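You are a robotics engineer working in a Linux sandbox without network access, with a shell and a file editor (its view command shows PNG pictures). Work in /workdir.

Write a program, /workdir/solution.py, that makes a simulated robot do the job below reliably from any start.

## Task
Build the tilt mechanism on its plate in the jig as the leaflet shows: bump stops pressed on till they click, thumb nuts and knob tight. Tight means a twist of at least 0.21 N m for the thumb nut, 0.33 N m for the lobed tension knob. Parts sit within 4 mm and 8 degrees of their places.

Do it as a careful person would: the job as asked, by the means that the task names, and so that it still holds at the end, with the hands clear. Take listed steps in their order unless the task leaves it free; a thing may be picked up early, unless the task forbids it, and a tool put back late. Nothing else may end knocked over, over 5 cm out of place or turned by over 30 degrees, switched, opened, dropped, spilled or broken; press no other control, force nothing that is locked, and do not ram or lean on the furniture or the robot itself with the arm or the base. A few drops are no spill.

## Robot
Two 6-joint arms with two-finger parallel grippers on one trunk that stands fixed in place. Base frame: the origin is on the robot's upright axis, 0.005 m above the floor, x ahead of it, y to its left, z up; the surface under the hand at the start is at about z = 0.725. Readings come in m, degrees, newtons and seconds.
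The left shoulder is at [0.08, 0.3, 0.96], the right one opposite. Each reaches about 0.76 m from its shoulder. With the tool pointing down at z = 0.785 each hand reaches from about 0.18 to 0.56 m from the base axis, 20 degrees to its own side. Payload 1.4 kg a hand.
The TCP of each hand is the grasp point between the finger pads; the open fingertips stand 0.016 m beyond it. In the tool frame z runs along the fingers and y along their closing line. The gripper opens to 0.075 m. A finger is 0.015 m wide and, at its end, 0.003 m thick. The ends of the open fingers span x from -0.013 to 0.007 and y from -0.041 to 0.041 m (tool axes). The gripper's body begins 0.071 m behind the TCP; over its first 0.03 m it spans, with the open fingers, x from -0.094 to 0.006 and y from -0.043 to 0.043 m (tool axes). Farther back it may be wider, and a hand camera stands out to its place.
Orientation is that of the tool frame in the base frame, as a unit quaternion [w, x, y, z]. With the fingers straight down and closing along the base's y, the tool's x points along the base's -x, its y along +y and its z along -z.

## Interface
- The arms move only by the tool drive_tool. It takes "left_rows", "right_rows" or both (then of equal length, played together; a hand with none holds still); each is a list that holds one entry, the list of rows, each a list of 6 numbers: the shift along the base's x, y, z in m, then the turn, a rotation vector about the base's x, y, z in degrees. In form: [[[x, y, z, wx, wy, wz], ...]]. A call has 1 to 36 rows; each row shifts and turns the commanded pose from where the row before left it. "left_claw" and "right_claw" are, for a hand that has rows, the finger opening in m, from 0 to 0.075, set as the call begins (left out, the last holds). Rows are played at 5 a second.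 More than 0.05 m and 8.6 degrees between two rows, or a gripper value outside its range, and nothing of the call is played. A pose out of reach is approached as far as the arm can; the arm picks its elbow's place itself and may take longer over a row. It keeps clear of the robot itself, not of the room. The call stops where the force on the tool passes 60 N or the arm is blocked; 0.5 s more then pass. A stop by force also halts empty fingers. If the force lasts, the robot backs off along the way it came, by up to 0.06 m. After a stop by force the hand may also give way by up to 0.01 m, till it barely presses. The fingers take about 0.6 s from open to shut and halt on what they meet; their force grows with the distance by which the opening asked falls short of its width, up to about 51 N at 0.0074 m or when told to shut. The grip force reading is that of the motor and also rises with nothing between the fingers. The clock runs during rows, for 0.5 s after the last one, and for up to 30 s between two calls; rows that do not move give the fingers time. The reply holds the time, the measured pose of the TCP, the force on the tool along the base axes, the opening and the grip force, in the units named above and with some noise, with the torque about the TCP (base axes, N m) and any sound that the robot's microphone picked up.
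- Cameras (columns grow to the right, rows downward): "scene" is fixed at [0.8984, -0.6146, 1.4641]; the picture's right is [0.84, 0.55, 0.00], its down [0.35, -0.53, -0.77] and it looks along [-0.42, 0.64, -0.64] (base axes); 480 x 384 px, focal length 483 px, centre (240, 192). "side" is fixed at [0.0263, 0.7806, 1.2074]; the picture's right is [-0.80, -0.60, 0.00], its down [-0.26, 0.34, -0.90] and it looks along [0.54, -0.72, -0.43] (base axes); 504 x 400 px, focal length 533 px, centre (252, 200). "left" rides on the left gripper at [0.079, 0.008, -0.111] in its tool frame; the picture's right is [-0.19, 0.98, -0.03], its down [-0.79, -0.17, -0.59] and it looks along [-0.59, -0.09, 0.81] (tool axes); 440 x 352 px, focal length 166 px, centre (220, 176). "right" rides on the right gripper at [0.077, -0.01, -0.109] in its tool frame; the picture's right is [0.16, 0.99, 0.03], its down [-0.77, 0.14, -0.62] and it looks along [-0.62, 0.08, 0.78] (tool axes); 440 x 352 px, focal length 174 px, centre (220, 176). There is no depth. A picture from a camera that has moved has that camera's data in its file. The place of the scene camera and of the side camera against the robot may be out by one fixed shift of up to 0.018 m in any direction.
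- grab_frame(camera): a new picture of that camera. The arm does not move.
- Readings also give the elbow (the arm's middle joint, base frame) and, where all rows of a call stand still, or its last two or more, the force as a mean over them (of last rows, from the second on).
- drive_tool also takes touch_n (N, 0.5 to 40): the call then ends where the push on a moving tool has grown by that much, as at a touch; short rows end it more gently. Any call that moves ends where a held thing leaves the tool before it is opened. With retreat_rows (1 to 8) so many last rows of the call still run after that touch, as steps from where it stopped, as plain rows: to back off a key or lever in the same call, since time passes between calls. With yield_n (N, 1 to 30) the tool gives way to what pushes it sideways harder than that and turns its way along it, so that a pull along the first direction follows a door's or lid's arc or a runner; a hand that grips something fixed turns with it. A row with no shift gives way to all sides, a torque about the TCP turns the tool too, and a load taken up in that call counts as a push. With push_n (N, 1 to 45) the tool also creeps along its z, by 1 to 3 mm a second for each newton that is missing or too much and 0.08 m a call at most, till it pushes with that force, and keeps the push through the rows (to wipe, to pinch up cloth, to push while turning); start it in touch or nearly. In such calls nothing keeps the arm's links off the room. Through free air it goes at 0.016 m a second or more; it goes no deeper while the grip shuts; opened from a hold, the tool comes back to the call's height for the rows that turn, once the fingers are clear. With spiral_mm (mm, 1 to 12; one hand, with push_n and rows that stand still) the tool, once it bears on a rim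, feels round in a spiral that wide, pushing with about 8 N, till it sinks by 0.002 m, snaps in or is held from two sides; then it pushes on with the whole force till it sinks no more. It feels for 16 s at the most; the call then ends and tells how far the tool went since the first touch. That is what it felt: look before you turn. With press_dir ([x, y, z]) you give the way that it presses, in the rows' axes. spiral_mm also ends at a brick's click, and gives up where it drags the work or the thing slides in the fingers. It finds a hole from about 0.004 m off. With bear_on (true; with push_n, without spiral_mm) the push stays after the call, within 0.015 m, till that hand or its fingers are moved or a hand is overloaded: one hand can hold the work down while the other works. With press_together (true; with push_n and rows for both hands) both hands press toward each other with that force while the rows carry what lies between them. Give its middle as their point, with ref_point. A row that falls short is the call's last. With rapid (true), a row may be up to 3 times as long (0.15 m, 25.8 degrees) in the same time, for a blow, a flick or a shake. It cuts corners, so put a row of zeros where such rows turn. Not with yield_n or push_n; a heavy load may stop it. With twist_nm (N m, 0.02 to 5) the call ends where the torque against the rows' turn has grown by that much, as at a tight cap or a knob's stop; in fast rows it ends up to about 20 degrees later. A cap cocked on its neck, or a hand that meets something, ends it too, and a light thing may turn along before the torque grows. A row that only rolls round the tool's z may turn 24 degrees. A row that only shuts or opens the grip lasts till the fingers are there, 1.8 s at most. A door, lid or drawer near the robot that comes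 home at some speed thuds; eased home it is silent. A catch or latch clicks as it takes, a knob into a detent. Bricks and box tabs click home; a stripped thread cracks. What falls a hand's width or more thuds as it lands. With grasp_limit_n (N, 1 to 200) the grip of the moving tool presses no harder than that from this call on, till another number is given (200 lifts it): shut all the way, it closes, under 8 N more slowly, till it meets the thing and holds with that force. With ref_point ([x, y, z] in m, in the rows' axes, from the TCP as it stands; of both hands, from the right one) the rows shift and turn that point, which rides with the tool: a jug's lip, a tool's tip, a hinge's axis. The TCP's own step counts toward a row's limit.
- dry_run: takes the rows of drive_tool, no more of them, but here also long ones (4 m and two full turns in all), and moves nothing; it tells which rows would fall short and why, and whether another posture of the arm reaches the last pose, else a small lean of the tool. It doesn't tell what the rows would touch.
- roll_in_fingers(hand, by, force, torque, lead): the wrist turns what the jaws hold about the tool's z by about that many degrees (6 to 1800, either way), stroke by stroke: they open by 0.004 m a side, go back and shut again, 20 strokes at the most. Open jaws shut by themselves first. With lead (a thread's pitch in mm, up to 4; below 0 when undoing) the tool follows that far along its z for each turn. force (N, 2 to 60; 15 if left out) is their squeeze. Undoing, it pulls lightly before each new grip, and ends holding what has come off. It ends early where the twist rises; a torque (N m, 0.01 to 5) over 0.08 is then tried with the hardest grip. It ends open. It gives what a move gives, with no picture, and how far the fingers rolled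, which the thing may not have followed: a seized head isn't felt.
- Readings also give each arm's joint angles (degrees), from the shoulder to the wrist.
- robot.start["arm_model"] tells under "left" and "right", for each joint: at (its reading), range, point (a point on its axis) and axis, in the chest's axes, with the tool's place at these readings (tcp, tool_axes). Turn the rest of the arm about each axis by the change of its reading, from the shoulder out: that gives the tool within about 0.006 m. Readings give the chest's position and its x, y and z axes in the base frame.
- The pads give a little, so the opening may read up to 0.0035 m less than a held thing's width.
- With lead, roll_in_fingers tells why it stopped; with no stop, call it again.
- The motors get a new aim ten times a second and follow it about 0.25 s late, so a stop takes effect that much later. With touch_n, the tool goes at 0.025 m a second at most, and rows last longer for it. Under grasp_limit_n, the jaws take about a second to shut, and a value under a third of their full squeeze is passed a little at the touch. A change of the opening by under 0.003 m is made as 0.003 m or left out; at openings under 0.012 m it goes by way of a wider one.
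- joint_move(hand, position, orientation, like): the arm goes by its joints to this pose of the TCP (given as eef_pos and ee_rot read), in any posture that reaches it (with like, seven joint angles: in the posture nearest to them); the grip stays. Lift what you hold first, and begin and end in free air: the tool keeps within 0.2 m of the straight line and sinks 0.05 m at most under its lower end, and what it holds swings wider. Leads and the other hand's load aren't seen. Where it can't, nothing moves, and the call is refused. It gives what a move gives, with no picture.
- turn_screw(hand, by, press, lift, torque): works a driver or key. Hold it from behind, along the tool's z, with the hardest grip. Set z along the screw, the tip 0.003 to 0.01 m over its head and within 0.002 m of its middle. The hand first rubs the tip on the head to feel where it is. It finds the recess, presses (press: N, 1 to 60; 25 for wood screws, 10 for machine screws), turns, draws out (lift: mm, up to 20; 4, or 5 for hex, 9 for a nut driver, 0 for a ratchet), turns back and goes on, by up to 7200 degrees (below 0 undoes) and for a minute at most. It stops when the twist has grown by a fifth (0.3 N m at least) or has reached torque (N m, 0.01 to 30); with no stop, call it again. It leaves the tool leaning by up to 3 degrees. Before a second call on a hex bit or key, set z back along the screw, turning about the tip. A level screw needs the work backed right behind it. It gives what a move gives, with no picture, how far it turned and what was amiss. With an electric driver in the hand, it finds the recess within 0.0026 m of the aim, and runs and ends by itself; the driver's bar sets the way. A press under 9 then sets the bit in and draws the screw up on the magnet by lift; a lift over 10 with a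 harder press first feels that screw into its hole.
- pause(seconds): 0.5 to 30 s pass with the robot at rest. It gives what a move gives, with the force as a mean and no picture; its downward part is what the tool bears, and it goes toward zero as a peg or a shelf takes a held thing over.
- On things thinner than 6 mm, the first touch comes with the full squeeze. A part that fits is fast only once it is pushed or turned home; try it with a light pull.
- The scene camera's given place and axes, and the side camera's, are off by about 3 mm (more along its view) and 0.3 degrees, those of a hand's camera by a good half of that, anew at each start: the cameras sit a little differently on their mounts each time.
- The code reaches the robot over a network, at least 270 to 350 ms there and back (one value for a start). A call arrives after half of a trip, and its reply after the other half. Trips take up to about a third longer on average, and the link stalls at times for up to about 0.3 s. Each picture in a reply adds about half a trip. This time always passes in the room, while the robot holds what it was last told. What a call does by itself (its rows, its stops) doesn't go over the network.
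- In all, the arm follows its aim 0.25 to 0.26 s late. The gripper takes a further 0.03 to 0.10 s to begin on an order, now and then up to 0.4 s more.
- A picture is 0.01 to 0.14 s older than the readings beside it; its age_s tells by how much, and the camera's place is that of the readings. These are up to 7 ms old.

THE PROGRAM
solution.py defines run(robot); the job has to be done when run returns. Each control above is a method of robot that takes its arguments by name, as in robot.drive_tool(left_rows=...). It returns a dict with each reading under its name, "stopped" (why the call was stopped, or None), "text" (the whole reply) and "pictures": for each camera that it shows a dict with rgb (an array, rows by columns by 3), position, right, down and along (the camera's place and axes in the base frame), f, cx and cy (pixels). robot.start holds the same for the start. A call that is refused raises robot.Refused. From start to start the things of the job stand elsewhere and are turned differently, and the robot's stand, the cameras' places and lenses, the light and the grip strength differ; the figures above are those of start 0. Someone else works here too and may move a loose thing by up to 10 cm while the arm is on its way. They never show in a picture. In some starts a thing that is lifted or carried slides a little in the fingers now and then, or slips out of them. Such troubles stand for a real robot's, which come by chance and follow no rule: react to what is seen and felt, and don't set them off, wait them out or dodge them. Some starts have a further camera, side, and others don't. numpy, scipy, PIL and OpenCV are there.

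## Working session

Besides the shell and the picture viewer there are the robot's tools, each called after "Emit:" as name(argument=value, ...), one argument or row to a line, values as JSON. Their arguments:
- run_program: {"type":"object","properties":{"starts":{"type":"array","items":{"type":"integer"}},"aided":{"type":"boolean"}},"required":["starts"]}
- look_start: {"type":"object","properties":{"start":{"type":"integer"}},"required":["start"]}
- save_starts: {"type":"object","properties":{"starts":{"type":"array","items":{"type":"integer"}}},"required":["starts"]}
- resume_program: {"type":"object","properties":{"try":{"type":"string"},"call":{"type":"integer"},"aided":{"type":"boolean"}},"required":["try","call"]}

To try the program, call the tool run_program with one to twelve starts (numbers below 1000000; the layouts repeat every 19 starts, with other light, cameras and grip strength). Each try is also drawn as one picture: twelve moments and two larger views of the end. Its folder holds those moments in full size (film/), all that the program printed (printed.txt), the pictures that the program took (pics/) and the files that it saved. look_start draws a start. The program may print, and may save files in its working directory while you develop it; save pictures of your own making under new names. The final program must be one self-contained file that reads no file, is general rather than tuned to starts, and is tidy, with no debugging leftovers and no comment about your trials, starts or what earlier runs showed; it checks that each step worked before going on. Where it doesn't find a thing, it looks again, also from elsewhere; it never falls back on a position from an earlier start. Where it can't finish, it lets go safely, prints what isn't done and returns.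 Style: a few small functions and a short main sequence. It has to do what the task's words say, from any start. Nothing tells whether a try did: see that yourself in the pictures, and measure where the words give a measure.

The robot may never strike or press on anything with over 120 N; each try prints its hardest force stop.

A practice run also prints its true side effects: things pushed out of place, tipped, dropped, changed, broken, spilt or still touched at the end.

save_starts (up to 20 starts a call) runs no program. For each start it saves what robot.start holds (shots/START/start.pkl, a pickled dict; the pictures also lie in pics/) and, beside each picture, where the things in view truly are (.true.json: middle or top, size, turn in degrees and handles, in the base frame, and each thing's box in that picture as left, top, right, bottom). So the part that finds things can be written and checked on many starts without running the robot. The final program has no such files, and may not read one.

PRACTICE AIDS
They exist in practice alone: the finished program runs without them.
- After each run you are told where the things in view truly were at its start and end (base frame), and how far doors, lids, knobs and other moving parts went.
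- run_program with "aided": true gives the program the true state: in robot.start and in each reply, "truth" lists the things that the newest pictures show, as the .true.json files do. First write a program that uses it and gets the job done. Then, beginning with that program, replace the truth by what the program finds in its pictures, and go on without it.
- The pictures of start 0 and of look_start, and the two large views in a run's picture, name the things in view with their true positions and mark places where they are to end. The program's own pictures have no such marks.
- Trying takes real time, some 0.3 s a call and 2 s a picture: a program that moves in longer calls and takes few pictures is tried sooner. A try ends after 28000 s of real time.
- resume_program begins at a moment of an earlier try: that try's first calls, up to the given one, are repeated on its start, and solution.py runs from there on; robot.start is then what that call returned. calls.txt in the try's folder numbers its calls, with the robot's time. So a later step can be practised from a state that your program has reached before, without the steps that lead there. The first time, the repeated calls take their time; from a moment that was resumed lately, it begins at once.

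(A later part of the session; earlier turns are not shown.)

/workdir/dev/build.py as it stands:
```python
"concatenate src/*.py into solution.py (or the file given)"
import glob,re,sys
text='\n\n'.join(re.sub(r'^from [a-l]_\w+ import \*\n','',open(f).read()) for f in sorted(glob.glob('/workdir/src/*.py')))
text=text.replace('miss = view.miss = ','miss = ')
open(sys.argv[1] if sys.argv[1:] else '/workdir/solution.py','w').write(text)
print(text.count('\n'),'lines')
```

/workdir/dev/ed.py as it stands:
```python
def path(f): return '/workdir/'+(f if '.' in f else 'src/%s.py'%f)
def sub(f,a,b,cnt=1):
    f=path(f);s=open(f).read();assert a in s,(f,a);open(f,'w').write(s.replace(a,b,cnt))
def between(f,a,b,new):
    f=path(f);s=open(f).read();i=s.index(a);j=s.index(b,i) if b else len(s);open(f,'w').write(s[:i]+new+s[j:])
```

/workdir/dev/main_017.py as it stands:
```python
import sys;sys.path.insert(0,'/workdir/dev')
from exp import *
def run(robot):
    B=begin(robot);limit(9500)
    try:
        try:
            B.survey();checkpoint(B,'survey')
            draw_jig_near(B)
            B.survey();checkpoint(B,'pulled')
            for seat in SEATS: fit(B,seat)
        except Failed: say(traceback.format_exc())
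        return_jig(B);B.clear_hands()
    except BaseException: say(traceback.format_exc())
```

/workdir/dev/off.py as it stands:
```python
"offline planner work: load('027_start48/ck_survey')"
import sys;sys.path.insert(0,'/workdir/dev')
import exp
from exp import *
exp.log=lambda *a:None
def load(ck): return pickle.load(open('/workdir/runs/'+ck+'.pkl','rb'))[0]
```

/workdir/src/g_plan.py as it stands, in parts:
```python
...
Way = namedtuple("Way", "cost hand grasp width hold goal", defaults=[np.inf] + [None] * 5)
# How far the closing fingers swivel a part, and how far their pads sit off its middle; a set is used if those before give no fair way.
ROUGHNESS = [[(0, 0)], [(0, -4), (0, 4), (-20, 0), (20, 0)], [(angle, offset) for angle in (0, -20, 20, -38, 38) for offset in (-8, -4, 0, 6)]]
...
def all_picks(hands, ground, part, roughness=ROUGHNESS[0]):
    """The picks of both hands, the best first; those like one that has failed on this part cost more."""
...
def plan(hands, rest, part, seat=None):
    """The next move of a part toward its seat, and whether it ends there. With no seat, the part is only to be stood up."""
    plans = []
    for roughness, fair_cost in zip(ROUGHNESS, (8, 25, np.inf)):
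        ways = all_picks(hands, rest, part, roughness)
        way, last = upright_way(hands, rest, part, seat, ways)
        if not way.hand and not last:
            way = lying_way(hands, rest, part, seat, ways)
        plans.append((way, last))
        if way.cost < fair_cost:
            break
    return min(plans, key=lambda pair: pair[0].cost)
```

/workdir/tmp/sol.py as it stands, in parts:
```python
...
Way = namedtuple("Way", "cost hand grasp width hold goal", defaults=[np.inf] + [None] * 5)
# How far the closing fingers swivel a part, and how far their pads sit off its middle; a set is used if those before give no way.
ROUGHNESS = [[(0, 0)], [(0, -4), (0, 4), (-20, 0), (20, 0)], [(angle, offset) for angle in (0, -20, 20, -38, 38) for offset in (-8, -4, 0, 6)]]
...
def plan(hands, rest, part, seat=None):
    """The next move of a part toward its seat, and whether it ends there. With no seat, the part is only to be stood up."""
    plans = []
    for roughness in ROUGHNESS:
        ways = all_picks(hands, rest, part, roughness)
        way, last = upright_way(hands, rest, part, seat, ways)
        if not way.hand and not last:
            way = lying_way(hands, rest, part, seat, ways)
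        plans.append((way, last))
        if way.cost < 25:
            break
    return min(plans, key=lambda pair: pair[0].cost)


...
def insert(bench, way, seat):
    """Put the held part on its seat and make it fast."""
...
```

```bash
cd /workdir && python3 - <<'E'
import sys;sys.path.insert(0,'dev')
from ed import *
sub('g_plan',"    for roughness in ROUGHNESS:\n        ways = all_picks(hands, rest, part, roughness)","    for roughness, fair_cost in zip(ROUGHNESS, (8, 25, np.inf)):\n        ways = all_picks(hands, rest, part, roughness)")
sub('g_plan',"        if way.cost < 25:\n            break","        if way.cost < fair_cost:\n            break")
sub('g_plan',"a set is used if those before give no way.","a set is used if those before give no fair way.")
E
(time timeout 500 python3 tmp/sys1.py 'range(0,54)') 2>&1 | tail -60
```

```text
0 72 stop[ -28.  -413.1   -1.8] t179 h-174 s1.00 ok 6 3 0
1 46 bush[ 305.6 -320.3   -0.5] t1 h-18 s1.00 ok 3 0
2 72 spring[134.2 205.8   7.5] t1 h20 s1.00 ok 3
3 72 sleeve[-44.  271.1   6.3] t92 h-150 s1.00 ok 6 2
4 56 nut[ 90.5 428.6  -6.5] t1 h29 s1.00 ok 0
5 56 spring[235.7  13.8   8.4] t1 h103 s1.00 ok 3 1
6 46 disc[323.8 119.5   4.5] t89 h119 s1.00 ok 10
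7 74 knob[279.6 247.8   3.7] t179 h-99 s1.00 ok 3 3 0
8 56 pin[ 323.8 -163.2   -6.4] t1 h-76 s1.00 NONE inf rake
9 44 stop[190.5 374.   -1.7] t2 h-29 s1.00 ok 4
10 56 bush[ 297.4 -319.5   -0.3] t91 h178 s1.00 ok 5 0
11 41 spring[-87.3 385.6   7.7] t2 h47 s1.00 ok 1
12 49 sleeve[ 303.9 -279.6   -4.2] t91 h65 s1.00 ok 3 5 2
13 74 nut[259.3 279.9  -4.7] t2 h94 s1.00 ok 2 0
14 41 spring[ 16.9 182.   19.5] t1 h-50 s1.00 ok 1
15 74 disc[ 239.8 -140.    -7.8] t1 h16 s1.00 ok 2 1
16 46 knob[  50.9 -365.4   17.1] t179 h-55 s1.00 ok 3 3 0
17 56 pin[139.6 212.7   7. ] t2 h5 s1.00 ok 1
18 74 stop[ 191.6 -197.1   -0.3] t179 h-150 s1.00 ok 7 3 0
19 49 bush[ 293.6 -203.8   -0.6] t178 h-158 s1.00 ok 7 4 0
20 74 spring[  40.5 -385.5    5.5] t90 h-5 s1.00 ok 12 1
21 42 sleeve[136.7 189.   15. ] t1 h32 s1.00 ok 2
22 56 nut[ -62.3 -370.2   10.2] t41 h-125 s1.00 ok 2 0
23 39 spring[160.1 318.1  11.6] t89 h78 s1.00 ok 3 1
24 44 disc[203.9 288.3  -8.1] t1 h-104 s1.00 ok 3
25 46 knob[-159.8 -255.1   10.1] t89 h132 s1.00 ok 0 3 0
26 72 pin[ -45.1 -389.2    7.8] t0 h-103 s1.00 ok 1
27 39 stop[296.2 260.9  -1.8] t1 h72 s1.00 ok 2 0
28 49 bush[273.6 239.1   0. ] t91 h-78 s1.00 ok 2 3 0
29 74 spring[88.1 17.3  6.1] t90 h95 s1.00 ok 7 1
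30 39 sleeve[223.5 330.8  -4.8] t89 h39 s1.00 ok 4 2
31 46 nut[ 171.9 -414.3   -0.7] t92 h64 s1.00 ok 10 0
32 72 spring[ 120.4 -110.6   10.1] t91 h116 s1.00 ok 4 1
33 72 disc[118.6 367.3  15.1] t89 h92 s1.00 ok 4 1
34 39 knob[ 267.4 -231.5   10.1] t90 h-126 s1.00 ok 3 0
35 39 pin[-112.6 -449.2   -5. ] t1 h163 s1.00 ok 1
36 44 stop[174.8   9.9  10. ] t1 h-45 s1.00 ok 2 0
37 41 bush[ 163.7 -388.    11.6] t3 h-107 s1.00 ok 0
38 42 spring[-37.6 198.3   6.2] t90 h-132 s1.00 ok 4 1
39 74 sleeve[ 104.4 -327.8   14.3] t1 h110 s1.00 ok 2
40 49 nut[179.8 397.6   5.9] t179 h-159 s1.00 ok 3 3 0
41 49 spring[ 216.3 -337.     7. ] t1 h-62 s1.00 ok 3
42 39 disc[ 55.1 322.8   2.8] t1 h-109 s1.00 ok 1
43 46 knob[-138.6 -431.7    2.8] t179 h122 s1.00 ok 3 3 0
44 56 pin[307.9 -79.7  -4.8] t1 h-22 s1.00 NONE inf
45 74 stop[ 98.9 237.3  10.4] t179 h112 s1.00 ok 6 5 1
46 46 bush[ 297.7 -373.5    0.1] t90 h-171 s1.00 ok 3 0
47 39 spring[209.2 -31.2  -5.5] t1 h37 s1.00 ok 2 1
48 41 sleeve[131.9  12.4   7.4] t89 h-110 s1.00 ok 4 2
49 39 nut[130.6 -97.3   9.2] t43 h-136 s1.00 ok 1 1
50 72 spring[248.7  43.2   8.7] t1 h-10 s1.00 ok 2 1
51 44 disc[ 225.2 -255.     3.9] t89 h-96 s1.00 ok 1 7
52 74 knob[121.3  17.8  16.2] t179 h-178 s1.00 ok 3 3 0
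53 56 pin[-108.6  149.8    7.8] t1 h-65 s1.00 ok 1

real	1m22.417s
user	2m31.540s
sys	0m1.601s
```

```bash
cd /workdir && cp dev/main_017.py solution.py && (timeout 400 python3 dev/dry.py 3 2>&1 | tail -8); python3 dev/build.py; python3 dev/lint.py solution.py; wc solution.py
```

```text
2027 lines
unused [] twice ['PLATE']
unused attrs set() []
move_part long 25
widths [(120, 65), (130, 16), (140, 4)]
  2027  12879 100446 solution.py
```

```bash
cd /workdir && cat dev/dry.py; grep -n "PLATE\b" solution.py | head -20; cat dev/lint.py
```

```text
"a kinematic stand-in for the robot to catch crashes and refused rows before a real run"
import sys,pickle,os;sys.path[:0]=['/workdir/src','/workdir/dev','/workdir']
from i_bench import *
class Dry:
    class Refused(Exception): pass
    def __init__(s,i):
        s.start=pickle.load(open(f'/workdir/shots/{i}/start.pkl','rb'));s.T={};s.M={};s.g={};s.t=0
        for h in('left','right'):
            w,x,y,z=s.start[h+'_ee_rot'];T=shift(1e3*np.array(s.start[h+'_eef_pos']));T[:3,:3]=Rotation.from_quat([x,y,z,w]).as_matrix();s.T[h]=T;s.M[h]=inv(T)@camera_pose(s.start['pictures'][h]);s.g[h]=.075
    def reply(s):
        r=dict(s.start,t=s.t,stopped=None,text='')
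        for h,T in s.T.items(): r[h+'_eef_pos']=place_of(T)/1e3;r[h+'_ee_rot']=np.roll(Rotation.from_matrix(T[:3,:3]).as_quat(),1);r[h+'_gripper_width']=s.g[h]
        return r
    def drive_tool(s,**k):
        for h in s.T:
            for r in k.get(h+'_rows',[[]])[0]:
                r=np.array(r);assert norm(r[:3])<=.05 and norm(r[3:])<=8.6,r
                s.T[h]=stepped(s.T[h],r*[1e3,1e3,1e3,1,1,1]);s.t+=.2;q=joint_angles(h,s.T[h])
                if np.minimum(q-JOINT_LOW,JOINT_HIGH-q).min()<-2: print('limit',h,q.round(),place_of(s.T[h]).round())
            s.g[h]=k.get(h+'_claw',s.g[h]) or getattr(s,'w',.012)
        s.t+=.85;return s.reply()
    def dry_run(s,**k): return dict(text="")
    def pause(s,seconds): s.t+=seconds;return s.reply()
    def grab_frame(s,camera):
        p=dict(s.start['pictures'][camera]);s.t+=.5
        if camera in s.T:
            C=s.T[camera]@s.M[camera];p.update(position=place_of(C)/1e3,right=C[:3,0],down=C[:3,1],along=C[:3,2],rgb=p['rgb']*0+128)
        return {'pictures':{camera:p}}
if __name__=='__main__':
    d=f'/workdir/tmp/dry_start{sys.argv[1]}';i=int(sys.argv[1])%19;os.system(f'rm -rf {d};mkdir -p {d}');os.chdir(d)
    import solution,exp
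    D=[pickle.load(open(f'/workdir/tmp/parts_{t}.pkl','rb'))[i] for t in('survey','survey2')]
    def search(B,views):
        j,L=D[int(B.belief.mean[0]<450)]
        if B.belief.mean[0]>450: B.belief.mean[:5]=j
        for n,p in L:
            k=exp.BYNAME[n]
            if sum(q.kind is k for q in B.parts)<sum(s.kind is k for s in SEATS): B.parts.append(Part(k,p))
    lk=Hand.study
    def look(*a):
        v=lk(*a);v.agree=99;return v
    Hand.study=look
    Bench.search=search;loc=exp.locate;tk=exp.take;R=Dry(i)
    exp.patch('locate',lambda p,v,*a:(loc(p,v,*a),(.6,p.pose))[1]);st=exp.settle;exp.patch('settle',lambda k,p,v,*a:(st(k,p,v,*a),(.6,p))[1])
    def take(B,way,part):
        R.w=way.width*B.belief.size/1e3;return tk(B,way,part)
    exp.patch('take',take);solution.take=take
    exp.patch('is_down',lambda *a:True);of=exp.offset_from;exp.patch('offset_from',lambda *a:of(*a)*('start_thread' not in exp.G['stack']));ft=exp.feels_tight;cnt=[0];dt=R.drive_tool
    def drive(**k):
        r=dt(**k);cnt[0]+='twist_nm' in k
        if cnt[0]%4==3: r['left_ft_torque']=r['right_ft_torque']=[0,0,.46]
        if 'click_home' in exp.G['stack']: r['heard']='snap'
        return r
    R.drive_tool=drive
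    solution.run(R)
287:PLATE = np.array([(85., -120), (85, -92), (56, -60), (56, 20), (85, 46.3), (85, 120)])
288:PLATE = np.r_[PLATE, PLATE[::-1] * [-1, 1]]
380:        a, b = PLATE[i], PLATE[(i + 1) % 12]
447:        for outline, value in ((BOARD, 1), (PLATE, -3)):
561:    loft(BOARD, (1, TABLE), (1, 0)), loft(PLATE, (1, 0), (1, PLATE_TOP)), LONG_STUD_SOLID, drum(6, 0, 15, 0, 32),
import ast,sys,collections,re
s=open(sys.argv[1]).read();t=ast.parse(s)
loads=collections.Counter(n.id for n in ast.walk(t) if isinstance(n,ast.Name) and isinstance(n.ctx,ast.Load))
attrs=collections.Counter(n.attr for n in ast.walk(t) if isinstance(n,ast.Attribute) and isinstance(n.ctx,ast.Load))
top=collections.Counter()
for n in t.body:
    names=[n.name] if isinstance(n,(ast.FunctionDef,ast.ClassDef)) else [x.id for tg in n.targets for x in ast.walk(tg) if isinstance(x,ast.Name) and isinstance(x.ctx,ast.Store)] if isinstance(n,ast.Assign) else [a.asname or a.name for a in n.names] if isinstance(n,(ast.Import,ast.ImportFrom)) else []
    top.update(names)
print('unused',[k for k in top if not loads[k]],'twice',[k for k in top if top[k]>1])
print('unused attrs',{n.attr for n in ast.walk(t) if isinstance(n,ast.Attribute) and isinstance(n.ctx,ast.Store) and not attrs[n.attr]},[f.name for c in t.body if isinstance(c,ast.ClassDef) for f in c.body if isinstance(f,ast.FunctionDef) and not attrs[f.name] and f.name[0]!='_'])
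for f in ast.walk(t):
    if isinstance(f,ast.FunctionDef):
        L={n.id for n in ast.walk(f) if isinstance(n,ast.Name) and isinstance(n.ctx,ast.Load)}
        S={n.id for n in ast.walk(f) if isinstance(n,ast.Name) and isinstance(n.ctx,ast.Store)}|{a.arg for a in f.args.args}
        if S-L-{'_','self'}: print(f.name,'unused',S-L-{'_','self'})
        if f.end_lineno-f.lineno>24: print(f.name,'long',f.end_lineno-f.lineno)
print('widths',[(w,sum(len(l)>w for l in s.split('\n'))) for w in(120,130,140)])
```

```bash
cd /workdir && sed -n 1,560p solution.py
```

```text
"""Build the tilt mechanism in its jig with two arms and their hand cameras.

The hands look the bench over, draw the jig near, fit the parts in the leaflet's order and push the jig back.
Every picture of the jig also serves to correct the arms' readings.

Lengths are in mm and angles in degrees. A pose is a 4 x 4 matrix: in the base frame for the arms'
readings and aims, in the jig's frame for everything else.
"""
from collections import defaultdict, namedtuple
from contextlib import suppress
from copy import copy
from itertools import product

import cv2
import numpy as np
from scipy.ndimage import gaussian_filter1d
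from scipy.spatial.transform import Rotation

inv, norm = np.linalg.inv, np.linalg.norm
X, Y, Z = np.eye(3)


class Failed(Exception):
    """A step did not work."""


# ---------------------------------------------------------------- poses

def shift(vector):
    vector = np.asarray(vector, float)
    pose = np.tile(np.eye(4), vector.shape[:-1] + (1, 1))
    pose[..., :3, 3] = vector
    return pose


def turn(axis, angle=1.0):
    vector = np.asarray(angle, float)[..., None] * axis
    pose = shift(0 * vector)
    matrix = Rotation.from_rotvec(vector.reshape(-1, 3), degrees=True).as_matrix()
    pose[..., :3, :3] = matrix.reshape(vector.shape + (3,))
    return pose


def place_of(pose):
    return pose[..., :3, 3]


def turn_of(pose):
    return Rotation.from_matrix(pose[..., :3, :3]).as_rotvec(degrees=True)


def tilt_of(pose):
    return np.degrees(np.arccos(np.clip(pose[..., 2, 2], -1, 1)))


def raised(pose, height):
    return shift(np.asarray(height, float)[..., None] * Z) @ pose


def scaled(pose, factor):
    """The same pose in another unit of length."""
    return shift((factor - 1) * place_of(pose)) @ pose


def carry(pose, points):
    """Points given in a pose's own frame, as seen from outside it."""
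    points = np.asarray(points, float)
    if pose.ndim == 2:
        return points @ pose[:3, :3].T + pose[:3, 3]
    return points @ np.swapaxes(pose[..., :3, :3], -1, -2) + pose[..., None, :3, 3]


def nudge(step):
    """The pose of a shift and a rotation vector, given as six numbers."""
    return shift(step[:3]) @ turn(np.asarray(step[3:], float))


def step_between(start, end):
    """The shift and the rotation vector, in base axes, from one pose to another."""
    return np.concatenate([place_of(end) - place_of(start), turn_of(end @ inv(start))], -1)


def stepped(pose, step):
    """The pose after such a step."""
    return shift(place_of(pose)) @ nudge(step) @ shift(-place_of(pose)) @ pose


def unit(vector):
    return vector / (norm(vector, axis=-1, keepdims=True) + 1e-12)


def heading_of(vector):
    return np.degrees(np.arctan2(vector[..., 1], vector[..., 0]))


def tool_pose(place, heading, lean):
    """Fingers down, swung forward by lean; their closing line lies level, across the heading."""
    return shift(place) @ turn(Z, heading) @ turn(Y, 180 - np.asarray(lean))


# ---------------------------------------------------------------- the arm

SHOULDER = {"left": np.array([60., 300, 960]), "right": np.array([60., -300, 960])}
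JOINT_AXES = np.array([Z, Y, Y, Y, X, Z])
LINKS = np.array([[20., 0, 0], [0, 0, 264], [-60, 0, 245], [0, 0, 74], [0, 0, 0], [44, 0, 167]])
JOINT_LOW, JOINT_HIGH = np.array([[-120, -88, 22, -88, -88, -118], [120, 118, 175, 88, 88, 118]])
GIVE = np.array([0.72, 0.72, 0.72, 5.3, 5.3, 5.3])  # how far each joint yields to one N m
STICTION = np.array([0.3, 0.6, 0.45, 0.38, 0.38, 0.38])  # how far the aim must lead a joint to break it loose


def link_poses(side, angles, base=np.eye(4), stretch=np.zeros(6)):
    """The pose at the end of each link; the last one is the tool's."""
    poses = [shift(SHOULDER[side]) @ base]
    for link in turn(JOINT_AXES, angles) @ shift(LINKS + stretch[:, None] * Z):
        poses.append(poses[-1] @ link)
    return np.array(poses[1:])


def joint_angles(side, pose):
    """Inverse kinematics of one or many poses; out of reach, the elbow comes out straight."""
    wrist = place_of(pose @ shift(-LINKS[5])) - SHOULDER[side]
    swing = heading_of(wrist)
    axes = (turn(Z, -swing) @ pose)[..., :3, :3]
    pitch = (np.arctan2(axes[..., 0, 2], axes[..., 2, 2]) + 0.5) % (2 * np.pi) - 0.5
    bend = -np.arcsin(np.clip(axes[..., 1, 2], -1, 1))
    roll = np.arctan2(axes[..., 1, 0], axes[..., 1, 1])
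    out = norm(wrist[..., :2], axis=-1) - LINKS[0, 0] - LINKS[3, 2] * np.sin(pitch)
    up = wrist[..., 2] - LINKS[3, 2] * np.cos(pitch)
    upper, fore = norm(LINKS[1]), norm(LINKS[2])
    elbow = np.arccos(np.clip((out ** 2 + up ** 2 - upper ** 2 - fore ** 2) / (2 * upper * fore), -1, 1))
    lift = np.arctan2(out, up) - np.arctan2(fore * np.sin(elbow), upper + fore * np.cos(elbow))
    elbow = elbow + np.arctan2(-LINKS[2, 0], LINKS[2, 2])
    return np.degrees(np.stack([np.radians(swing), lift, elbow, pitch - lift - elbow, bend, roll], -1))


def gravity_torques(side, angles):
    """Rough load on each joint in N m, which is what makes the arm sag."""
    poses = link_poses(side, angles)
    ends = place_of(poses)
    centres = np.array([(ends[0] + ends[1]) / 2, (ends[1] + ends[2]) / 2, ends[3], ends[3] + 70 * poses[5, :3, 2]])
    weights, borne_by = np.array([12, 12, 5, 8]), np.array([1, 2, 3, 5])
    torques = np.zeros(6)
    for joint in range(1, 6):
        moment = (weights * (borne_by >= joint)) @ (centres - ends[joint - 1]) / 1000
        torques[joint] = np.cross(Z, moment) @ poses[joint - 1, :3, :3] @ JOINT_AXES[joint]
    return torques


def pressing(side, angles, direction=-Z):
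    """How far the aim must lead each joint for the tool to press in this direction with one newton."""
    poses = link_poses(side, angles)
    arms = place_of(poses[-1]) - np.r_[[SHOULDER[side]], place_of(poses[:-1])]
    return GIVE * np.einsum("nij,nj,ni->n", poses[:, :3, :3], JOINT_AXES, np.cross(arms, direction)) / 1000


def line(side, start, goal):
    """Poses at short steps from one to another: the joints turn evenly, but the climb is steady and a short way straight."""
    first, last = joint_angles(side, np.array([start, goal]))
    shares = np.linspace(0, 1, int(max(norm(place_of(goal - start)) / 10, np.abs(last - first).max() / 5)) + 2)
    poses = np.array([link_poses(side, first + t * (last - first))[-1] for t in shares])
    straight = slice(0 if norm(place_of(goal - start)[:2]) < 60 else 2, 3)
    poses[:, straight, 3] = (place_of(start) + shares[:, None] * place_of(goal - start))[:, straight]
    return poses


def paced(poses, speed):
    """Poses along a line, one for each fifth of a second, easing in and out."""
    steps = step_between(poses[:-1], poses[1:])
    times = np.r_[0, np.cumsum(np.maximum(5 * norm(steps[:, :3], axis=1) / speed, norm(steps[:, 3:], axis=1) / 7.5) + 1e-6)]
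    count = int(times[-1]) + 1
    shares = np.cumsum(np.convolve(np.ones(count), np.ones(min(count, 3))))
    stages = np.interp(shares / shares[-1] * times[-1], times, np.arange(len(times))) - 1e-9
    return [stepped(poses[int(stage)], stage % 1 * steps[int(stage)]) for stage in stages]


# ---------------------------------------------------------------- what the robot believes

class Belief:
    """Kalman filter over the jig's pose and size and over the errors of both arms' readings.

    The work is described in the jig's frame: origin under the plate's middle on the board's top,
    lengths as designed. The state is the jig's x, y, z, heading and size, then ARM_DOUBT for each arm.
    """
    ARM_DOUBT = np.array([
        [3, 3, 3, 0.3, 0.9, 0.3],  # the shoulder's pose
        [1.5, 1.5, 1.5, 2.5, 2.5, 2.5],  # joint offsets
        [0, 0.1, 0.06, 0.4, 0.4, 0],  # sag for each N m
        [0, 2.5, 2.5, 1, 0, 1],  # link lengths
        [1.5, 1.5, 2.2, 0.17, 0.17, 0.17],  # the camera's seat
        [0.12, 0.1, 0.1, 0.08, 0.1, 0.1]])  # play
    ARM = {"left": 5, "right": 41}

    def __init__(self):
        self.mean = np.r_[520, 0, 740, 0, 0.95, np.zeros(72)]
        self.cover = np.diag(np.r_[13, 13, 10, 1.5, 0.03, self.ARM_DOUBT.ravel(), self.ARM_DOUBT.ravel()] ** 2)

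    @property
    def size(self):
        return self.mean[4]

    def to_base(self, pose):
        return shift(self.mean[:3]) @ turn(Z, self.mean[3]) @ scaled(pose, self.size)

    def to_jig(self, pose):
        return scaled(turn(Z, -self.mean[3]) @ shift(-self.mean[:3]) @ pose, 1 / self.size)

    def errors(self, side):
        return self.mean[self.ARM[side]:][:36].reshape(6, 6)

    def tool(self, side, reading):
        """Where in the jig's frame a tool is that reads this pose."""
        base, offset, sag, stretch, _, play = self.errors(side)
        angles = joint_angles(side, reading)
        bent = link_poses(side, angles + offset + sag * gravity_torques(side, angles) + play, nudge(base), stretch)
        return self.to_jig(bent[-1] @ inv(link_poses(side, angles)[-1]) @ reading)

    def reading(self, side, pose):
        """What the tool reads when it is at this pose in the jig's frame."""
        reading = wanted = self.to_base(pose)
        for _ in range(4):
            reading = reading @ inv(self.to_base(self.tool(side, reading))) @ wanted
        return reading

    def seat(self, side, mount):
        """The camera's pose on its tool."""
        return scaled(mount @ nudge(self.errors(side)[4]), 1 / self.size)

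    def expect(self, side, reading, mount):
        """The camera's pose in the jig's frame, and how it changes with the state."""
        pose, slope = self.tool(side, reading) @ self.seat(side, mount), np.zeros((6, len(self.mean)))
        for i in np.r_[0:5, self.ARM[side] + np.flatnonzero(self.ARM_DOUBT)]:
            self.mean[i] += 1e-4
            slope[:, i] = step_between(pose, self.tool(side, reading) @ self.seat(side, mount)) / 1e-4
            self.mean[i] -= 1e-4
        return pose, slope

    def gain(self, slope, weight):
        return self.cover @ slope.T @ inv(np.eye(len(slope)) + weight @ slope @ self.cover @ slope.T) @ weight

    def narrow(self, gain, slope):
        self.cover = self.cover - gain @ slope @ self.cover
        self.cover = (self.cover + self.cover.T) / 2

    def learn(self, side, reading, mount, seen, weight):
        """Take in a camera pose found in a picture; weight is the picture's information on it."""
        prior = self.mean.copy()
        for _ in range(4):
            pose, slope = self.expect(side, reading, mount)
            miss, gain = step_between(pose, seen), self.gain(slope, weight)
            self.mean = prior + gain @ (miss + slope @ (self.mean - prior))
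            if norm(miss) < 4:
                break
        self.narrow(gain, slope)

    def learn_seat(self, side, mount, miss, weight):
        """Take in how far from their place the fingers show in the hand's own picture."""
        slope = np.zeros((3, len(self.mean)))
        slope[:, self.ARM[side] + 24:][:, :3] = -mount[:3, :3]
        gain = self.gain(slope, weight)
        self.mean = self.mean + gain @ miss
        self.narrow(gain, slope)

    def moved(self, side, change):
        """The play of each joint is forgotten as far as the arm has moved."""
        play = np.arange(30, 36) + self.ARM[side]
        keep = np.ones(len(self.mean))
        keep[play] = np.exp(-0.1 - (np.abs(change) + np.abs(change).mean()) / 10)
        self.mean = self.mean * keep
        self.cover = self.cover * np.outer(keep, keep)
        self.cover[play, play] += (1 - keep[play] ** 2) * self.ARM_DOUBT[5] ** 2

    def move_jig(self, pose, doubt):
        """The jig has gone to about this pose, as seen from where it was."""
        pose = self.to_base(pose)
        self.mean[:4] = np.r_[place_of(pose), turn_of(pose)[2]]
        self.doubt_jig(doubt)

    def doubt_jig(self, amount):
        """The jig lies loose on the table and may have slid by about this much."""
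        self.cover[[0, 1, 3], [0, 1, 3]] += (amount * np.array([1, 1, 0.25])) ** 2


# ---------------------------------------------------------------- pictures and the jig in them

PLATE_TOP, TABLE = 4, -12
BOARD = np.array([(180., -400), (180, 400), (-120, 400), (-120, -400)])
PLATE = np.array([(85., -120), (85, -92), (56, -60), (56, 20), (85, 46.3), (85, 120)])
PLATE = np.r_[PLATE, PLATE[::-1] * [-1, 1]]
PLATE_EDGES = {1: (.08, .92), 2: (.04, .96), 3: (.08, .92), 4: (.04, .36), 5: (.06, .18), 11: (.06, .18)}


def camera_pose(picture):
    pose = shift(1000 * np.array(picture["position"]))
    axes = np.array([picture["right"], picture["down"], picture["along"]]).T
    pose[:3, :3] = Rotation.from_matrix(axes).as_matrix()
    return pose


class View:
    """A picture with its camera's pose in the jig's frame; free marks what the hand doesn't hide."""

    def __init__(self, picture, pose):
        self.pixels = np.array(picture["rgb"], np.uint8)
        self.focal, self.centre = picture["f"], np.array([picture["cx"], picture["cy"]]) - 0.5
        self.pose = pose
        self.free = np.pad(np.ones(np.subtract(self.pixels.shape[:2], 4), np.uint8), 2)

    @property
    def rgb(self):
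        return np.float32(self.pixels)

    def depth(self, points):
        return (points - place_of(self.pose)) @ self.pose[:3, 2]

    def project(self, points):
        local = (points - place_of(self.pose)) @ self.pose[:3, :3]
        return self.focal * local[..., :2] / np.maximum(local[..., 2:], 1) + self.centre

    def without(self, solids):
        """The same view, but blind where these solids are."""
        view = copy(self)
        view.free = self.free.copy()
        for corners in (solid.reshape(-1, 3) for solid in solids if self.depth(solid).max() > 10):
            hull = cv2.convexHull(self.project(corners).clip(-4000, 4000).round().astype(np.int32))
            cv2.fillConvexPoly(view.free, hull, 0)
            cv2.polylines(view.free, [hull], True, 0, 3)
        return view

    def shows(self, pixels):
        return sample(self.free, pixels, cv2.INTER_NEAREST) > 0

    def across(self, points, outward, along):
        """The unit normals in the picture of edges that run through these points."""
        pixels = self.project(points)
        normals = unit(self.project(points + along) - pixels)[..., ::-1] * [1, -1]
        return normals * np.sign(np.sum((self.project(points + outward) - pixels) * normals, -1))[..., None]

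    def slopes(self, points, normals):
        """How many pixels each edge moves along its normal for a mm that its point moves."""
        local = (points - place_of(self.pose)) @ self.pose[:3, :3]
        back = -np.sum(normals * local[:, :2], 1) / local[:, 2]
        return (np.c_[normals, back] * self.focal / local[:, 2:]) @ self.pose[:3, :3].T


def sample(image, pixels, method=cv2.INTER_LINEAR):
    """The image's values at an array of pixel places."""
    flat = np.asarray(pixels, np.float32).reshape(-1, 2).clip(-4000, 4000)
    grid = np.resize(flat, (len(flat) // 256 + 1, 256, 2))
    values = cv2.remap(image, grid, None, method, borderMode=cv2.BORDER_REPLICATE)
    return values.reshape((-1,) + image.shape[2:])[:len(flat)].reshape(pixels.shape[:-1] + image.shape[2:])


def woodness(rgb):
    red, blue = rgb[..., 0], rgb[..., 2]
    return np.clip(5 * (red - blue) / (red + blue + 40), 0, 1)


def edge_profiles(image, pixels, normals, reach):
    """Offsets along the normals, and the height of the image's step at each of them."""
    pitch, blur = (0.5, 0.8) if reach < 6 else (1.0, 2.5)
    offsets = np.arange(-reach - 3 * blur, reach + 3 * blur + 0.01, pitch)
    line = pixels[:, None] + normals[:, None] * offsets[:, None]
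    aside = (normals[:, ::-1] * [1, -1])[:, None]
    values = sum(sample(image, line + k * aside, cv2.INTER_CUBIC) for k in (-1, 0, 1)) / 3
    return offsets, gaussian_filter1d(values, blur / pitch, axis=1, order=1) * 2.5 * blur / pitch


def strongest(offsets, steps, reach):
    """The offset and height of each profile's best step; the height is 0 where it has no peak."""
    best = np.where(np.abs(offsets) <= reach, steps * (1 - 0.3 * (offsets / reach) ** 2), -np.inf).argmax(1)
    before, peak, after = (steps[np.arange(len(best)), best + k] for k in (-1, 0, 1))
    between = np.clip(0.5 * (before - after) / np.minimum(before - 2 * peak + after, -1e-9), -1, 1)
    return offsets[best] + between * (offsets[1] - offsets[0]), peak * (peak >= np.maximum(before, after))


def jig_outline():
    """Points on the plate's and the board's outline: place, direction, and the height of the edge's foot."""
    pieces = [(BOARD[i], BOARD[(i + 1) % 4], (.01, .99), 0, -10.6, 8) for i in range(4)]
    for i, span in PLATE_EDGES.items():
        a, b = PLATE[i], PLATE[(i + 1) % 12]
        pieces += [(a, b, span, PLATE_TOP, 0, 3), (b * [-1, 1], a * [-1, 1], 1 - np.array(span), PLATE_TOP, 0, 3)]
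    rows = [[*(a + t * (b - a)), top, *unit(b - a), 0, foot] for a, b, span, top, foot, gap in pieces
            for t in np.linspace(*span, int(norm(b - a) * abs(span[1] - span[0]) / gap) + 1)]
    return np.split(np.array(rows), [3, 6], axis=1)


JIG_OUTLINE = jig_outline()


def jig_edges(view, reach):
    """The outline's points that show as edges: the points, the pixels found and their normals."""
    points, along, foot = JIG_OUTLINE
    outward, on_plate = np.cross(along, Z), points[:, 2] > 0
    facing = np.sum((place_of(view.pose) - points) * outward, 1) > 0
    points = np.where(facing[:, None], np.c_[points[:, :2], foot], points)
    pixels, normals = view.project(points), view.across(points, outward, along)
    keep = view.shows(pixels) & (view.depth(points) > 30)
    points, pixels, normals, on_plate = points[keep], pixels[keep], normals[keep], on_plate[keep]
    if len(points) < 10:
        return points, pixels, normals
    red, _, blue = cv2.split(view.rgb)
    layers = np.dstack([red / 100, (blue - red) / 50]) if reach < 6 else woodness(view.rgb)[..., None] * np.float32([1, -1])
    offsets, steps = edge_profiles(layers, pixels, normals, reach)
    offsets, heights = strongest(offsets, np.where(on_plate[:, None], steps[..., 0], steps[..., 1]), reach)
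    good = heights > 0.25
    return points[good], (pixels + normals * (offsets + 0.18)[:, None])[good], normals[good]


def track_jig(view, cover):
    """Move the view's pose till the jig's outline lies on its edges.

    Returns the picture's information on that pose and how many points agree.
    """
    expected, weight, agree = view.pose, np.zeros((6, 6)), 0
    doubt = np.sqrt(np.trace(cover[:3, :3]) + 9 * np.trace(cover[3:, 3:]))
    for reach in [r for r in (40, 30, 20, 12, 8) if r < 4 * doubt] + [5, 3, 2.5]:
        points, found, normals = jig_edges(view, reach)
        if len(points) < 10:
            return np.zeros((6, 6)), 0
        spread = max(reach / 6, 0.4)
        for _ in range(4):
            miss = np.sum((view.project(points) - found) * normals, 1)
            slopes = view.slopes(points, normals)
            slopes = np.c_[-slopes, np.radians(np.cross(slopes, points - place_of(view.pose)))]
            trust = 0.5 / (spread ** 2 + miss ** 2)
            weight = slopes.T @ (slopes * trust[:, None])
            pull = slopes.T @ (trust * miss) + inv(cover) @ step_between(expected, view.pose)
            view.pose = stepped(view.pose, -np.linalg.solve(weight + inv(cover), pull))
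        agree = np.sum(np.abs(miss) < 0.7)
    return weight, agree


def plan_points(xs, ys, height):
    """A level grid of points: rows run along x, columns along y."""
    return np.stack(np.broadcast_arrays(xs[:, None], ys[None, :], float(height)), -1)


def search_jig(view, reach):
    """Where the jig's pattern of wood fits best, as a pose in the frame that the view now has."""
    xs, ys = np.arange(-200 - reach, 261 + reach, 4.), np.arange(-480 - reach, 481 + reach, 4.)
    points = plan_points(xs, ys, 0)
    pixels = view.project(points)
    wood = (sample(woodness(view.rgb), pixels) - 0.4) * (view.shows(pixels) & (view.depth(points) > 30))
    fits = []
    for heading in np.arange(-24, 25, 2.):
        pattern = np.full((116, 241), -0.5, np.float32)
        for outline, value in ((BOARD, 1), (PLATE, -3)):
            corners = (outline @ turn(Z, heading)[:2, :2].T + [200, 480]) / 4
            cv2.fillPoly(pattern, [corners[:, ::-1].round().astype(np.int32)], value)
        _, score, _, (column, row) = cv2.minMaxLoc(cv2.matchTemplate(np.float32(wood), pattern, cv2.TM_CCORR))
        fits.append((score, 4 * row - reach, 4 * column - reach, heading))
    _, x, y, heading = max(fits)
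    return shift([x, y, 0]) @ turn(Z, heading)


# ---------------------------------------------------------------- shapes, and fitting them to pictures

def circle(count=24):
    return carry(turn(Z, np.arange(count) * 360 / count), [X / 2])[:, 0, :2]


def loft(outline, *levels):
    """A solid as a stack of counter-clockwise rings: the outline at each scale and height."""
    return np.array([np.c_[scale * np.array(outline), np.full(len(outline), z)] for scale, z in levels])


def drum(diameter, low, high, x=0, y=0):
    return loft(circle(12 if diameter < 10 else 24), (diameter, low), (diameter, high)) + [x, y, 0]


def block(xs, ys, zs):
    return loft([(xs[0], ys[0]), (xs[1], ys[0]), (xs[1], ys[1]), (xs[0], ys[1])], (1, zs[0]), (1, zs[1]))


def rod(*levels):
    return carry(turn(Y, 90), loft(circle(), *levels))


def edges_of(solid, hole):
    """Rows of a point on an edge, its direction, the normals of its two faces, its length and whether it is sharp."""
    runs = np.roll(solid, -1, 1) - solid
    up = unit(np.cross(solid[0], runs[0]).sum(0)) + 0 * solid[:1]
    sides = unit(np.cross(runs[:-1], np.diff(solid, axis=0)))
    faces = np.r_[-up, up][:len(solid)] if hole else np.r_[-up, sides, up]
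    edges = [(solid, runs, faces, faces)] if hole else [
        (solid, runs, faces[1:], faces[:-1]), (solid[:-1], np.diff(solid, axis=0), np.roll(sides, 1, 1), sides)]
    rows = []
    for start, run, first, second in np.concatenate([np.stack(edge, -2).reshape(-1, 4, 3) for edge in edges]):
        count = int(norm(run) / min(3.5 + norm(run) / 25, 10)) + 1
        if hole or np.cross(first, second) @ run > 1e-6:
            rows += [np.r_[start + (k + 0.5) / count * run, unit(run), first, second, norm(run) / count,
                           hole or first @ second < 0.6] for k in range(count)]
    return rows


class Shape:
    """Solids, the holes through them, and solids that are mostly out of sight."""

    def __init__(self, solids, holes=(), hidden=()):
        self.solids = [*solids, *hidden]
        self.corners = np.concatenate([solid.reshape(-1, 3) for solid in self.solids])
        rows = np.array(sum([edges_of(s, False) for s in solids] + [edges_of(h, True) for h in holes], []))
        self.points, self.along, self.first, self.second = np.split(rows[:, :12], 4, axis=1)
        self.length, self.sharp = rows[:, 12], rows[:, 13] > 0

    def edges(self, poses, view):
        """The edge points that face a view: whose pose they are, their places, normals in the picture, lengths in pixels."""
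        sight = carry(inv(poses), [place_of(view.pose)]) - self.points
        first, second = np.sum(sight * self.first, -1) > 0, np.sum(sight * self.second, -1) > 0
        owner, index = np.nonzero((first != second) | (first & self.sharp))
        points, along = (np.einsum("nij,nj->ni", poses[owner, :3, :3], local[index]) for local in (self.points, self.along))
        points += place_of(poses)[owner]
        run = view.project(points + along) - view.project(points)
        return owner, points, unit(run)[:, ::-1] * [1, -1], norm(run, axis=1) * self.length[index]


def find_edges(shape, pose, view, reach):
    """The shape's edge points with the pixels found for them, their normals and weights."""
    _, points, normals, length = shape.edges(pose[None], view)
    pixels = view.project(points)
    keep = view.shows(pixels) & (view.depth(points) > 30)
    points, normals, pixels, weights = points[keep], normals[keep], pixels[keep], (np.minimum(length, 3) / 3)[keep]
    if not keep.any():
        return points, pixels, normals, weights, weights
    offsets, steps = edge_profiles(view.rgb, pixels, normals, reach)
    offsets, heights = strongest(offsets, norm(steps, axis=-1), reach)
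    return points, pixels + normals * offsets[:, None], normals, weights, heights ** 2 / (heights ** 2 + 25 ** 2)


def fit_shape(shape, pose, views, cover, reaches=(3, 2, 1.5, 1.5), expected=None):
    """Move a shape onto its edges in the views; cover tells how far it may be from where it is expected.

    Returns the pose, the pictures' information on it and the share of edges that were found.
    """
    expected = pose if expected is None else expected
    for reach in reaches:
        found = [(view, *find_edges(shape, pose, view, reach)) for view in views]
        start, spread = pose, max(reach / 4, 0.4)
        for _ in range(3):
            weight, pull, agree, total = np.zeros((6, 6)), inv(cover) @ step_between(expected, pose), 0, 1e-9
            for view, points, pixels, normals, share, clear in found:
                points = carry(pose @ inv(start), points)
                miss = np.sum((view.project(points) - pixels) * normals, 1)
                slopes = view.slopes(points, normals)
                slopes = np.c_[slopes, np.radians(np.cross(points - place_of(pose), slopes))]
                trust = share * clear / (spread ** 2 + miss ** 2)
                weight += slopes.T @ (slopes * trust[:, None])
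                pull += slopes.T @ (trust * miss)
                agree, total = agree + np.sum(share * clear * (np.abs(miss) < 0.8)), total + share.sum()
            pose = stepped(pose, -np.linalg.solve(weight + inv(cover), pull))
    return pose, weight, agree / total


# ---------------------------------------------------------------- the jig and the parts

STUDS = [(28, 88), (-28, 88), (28, -80), (-28, -80)]
LONG_STUD = (0, -32)
THIN_PEGS, THICK_PEGS = [(74, y) for y in (172, 218, 264, 310)], [(20, 215), (90, -170), (91, -235), (95, -310)]
LONG_STUD_SOLID = drum(8, 0, 99, *LONG_STUD)
FIXTURES = [
```

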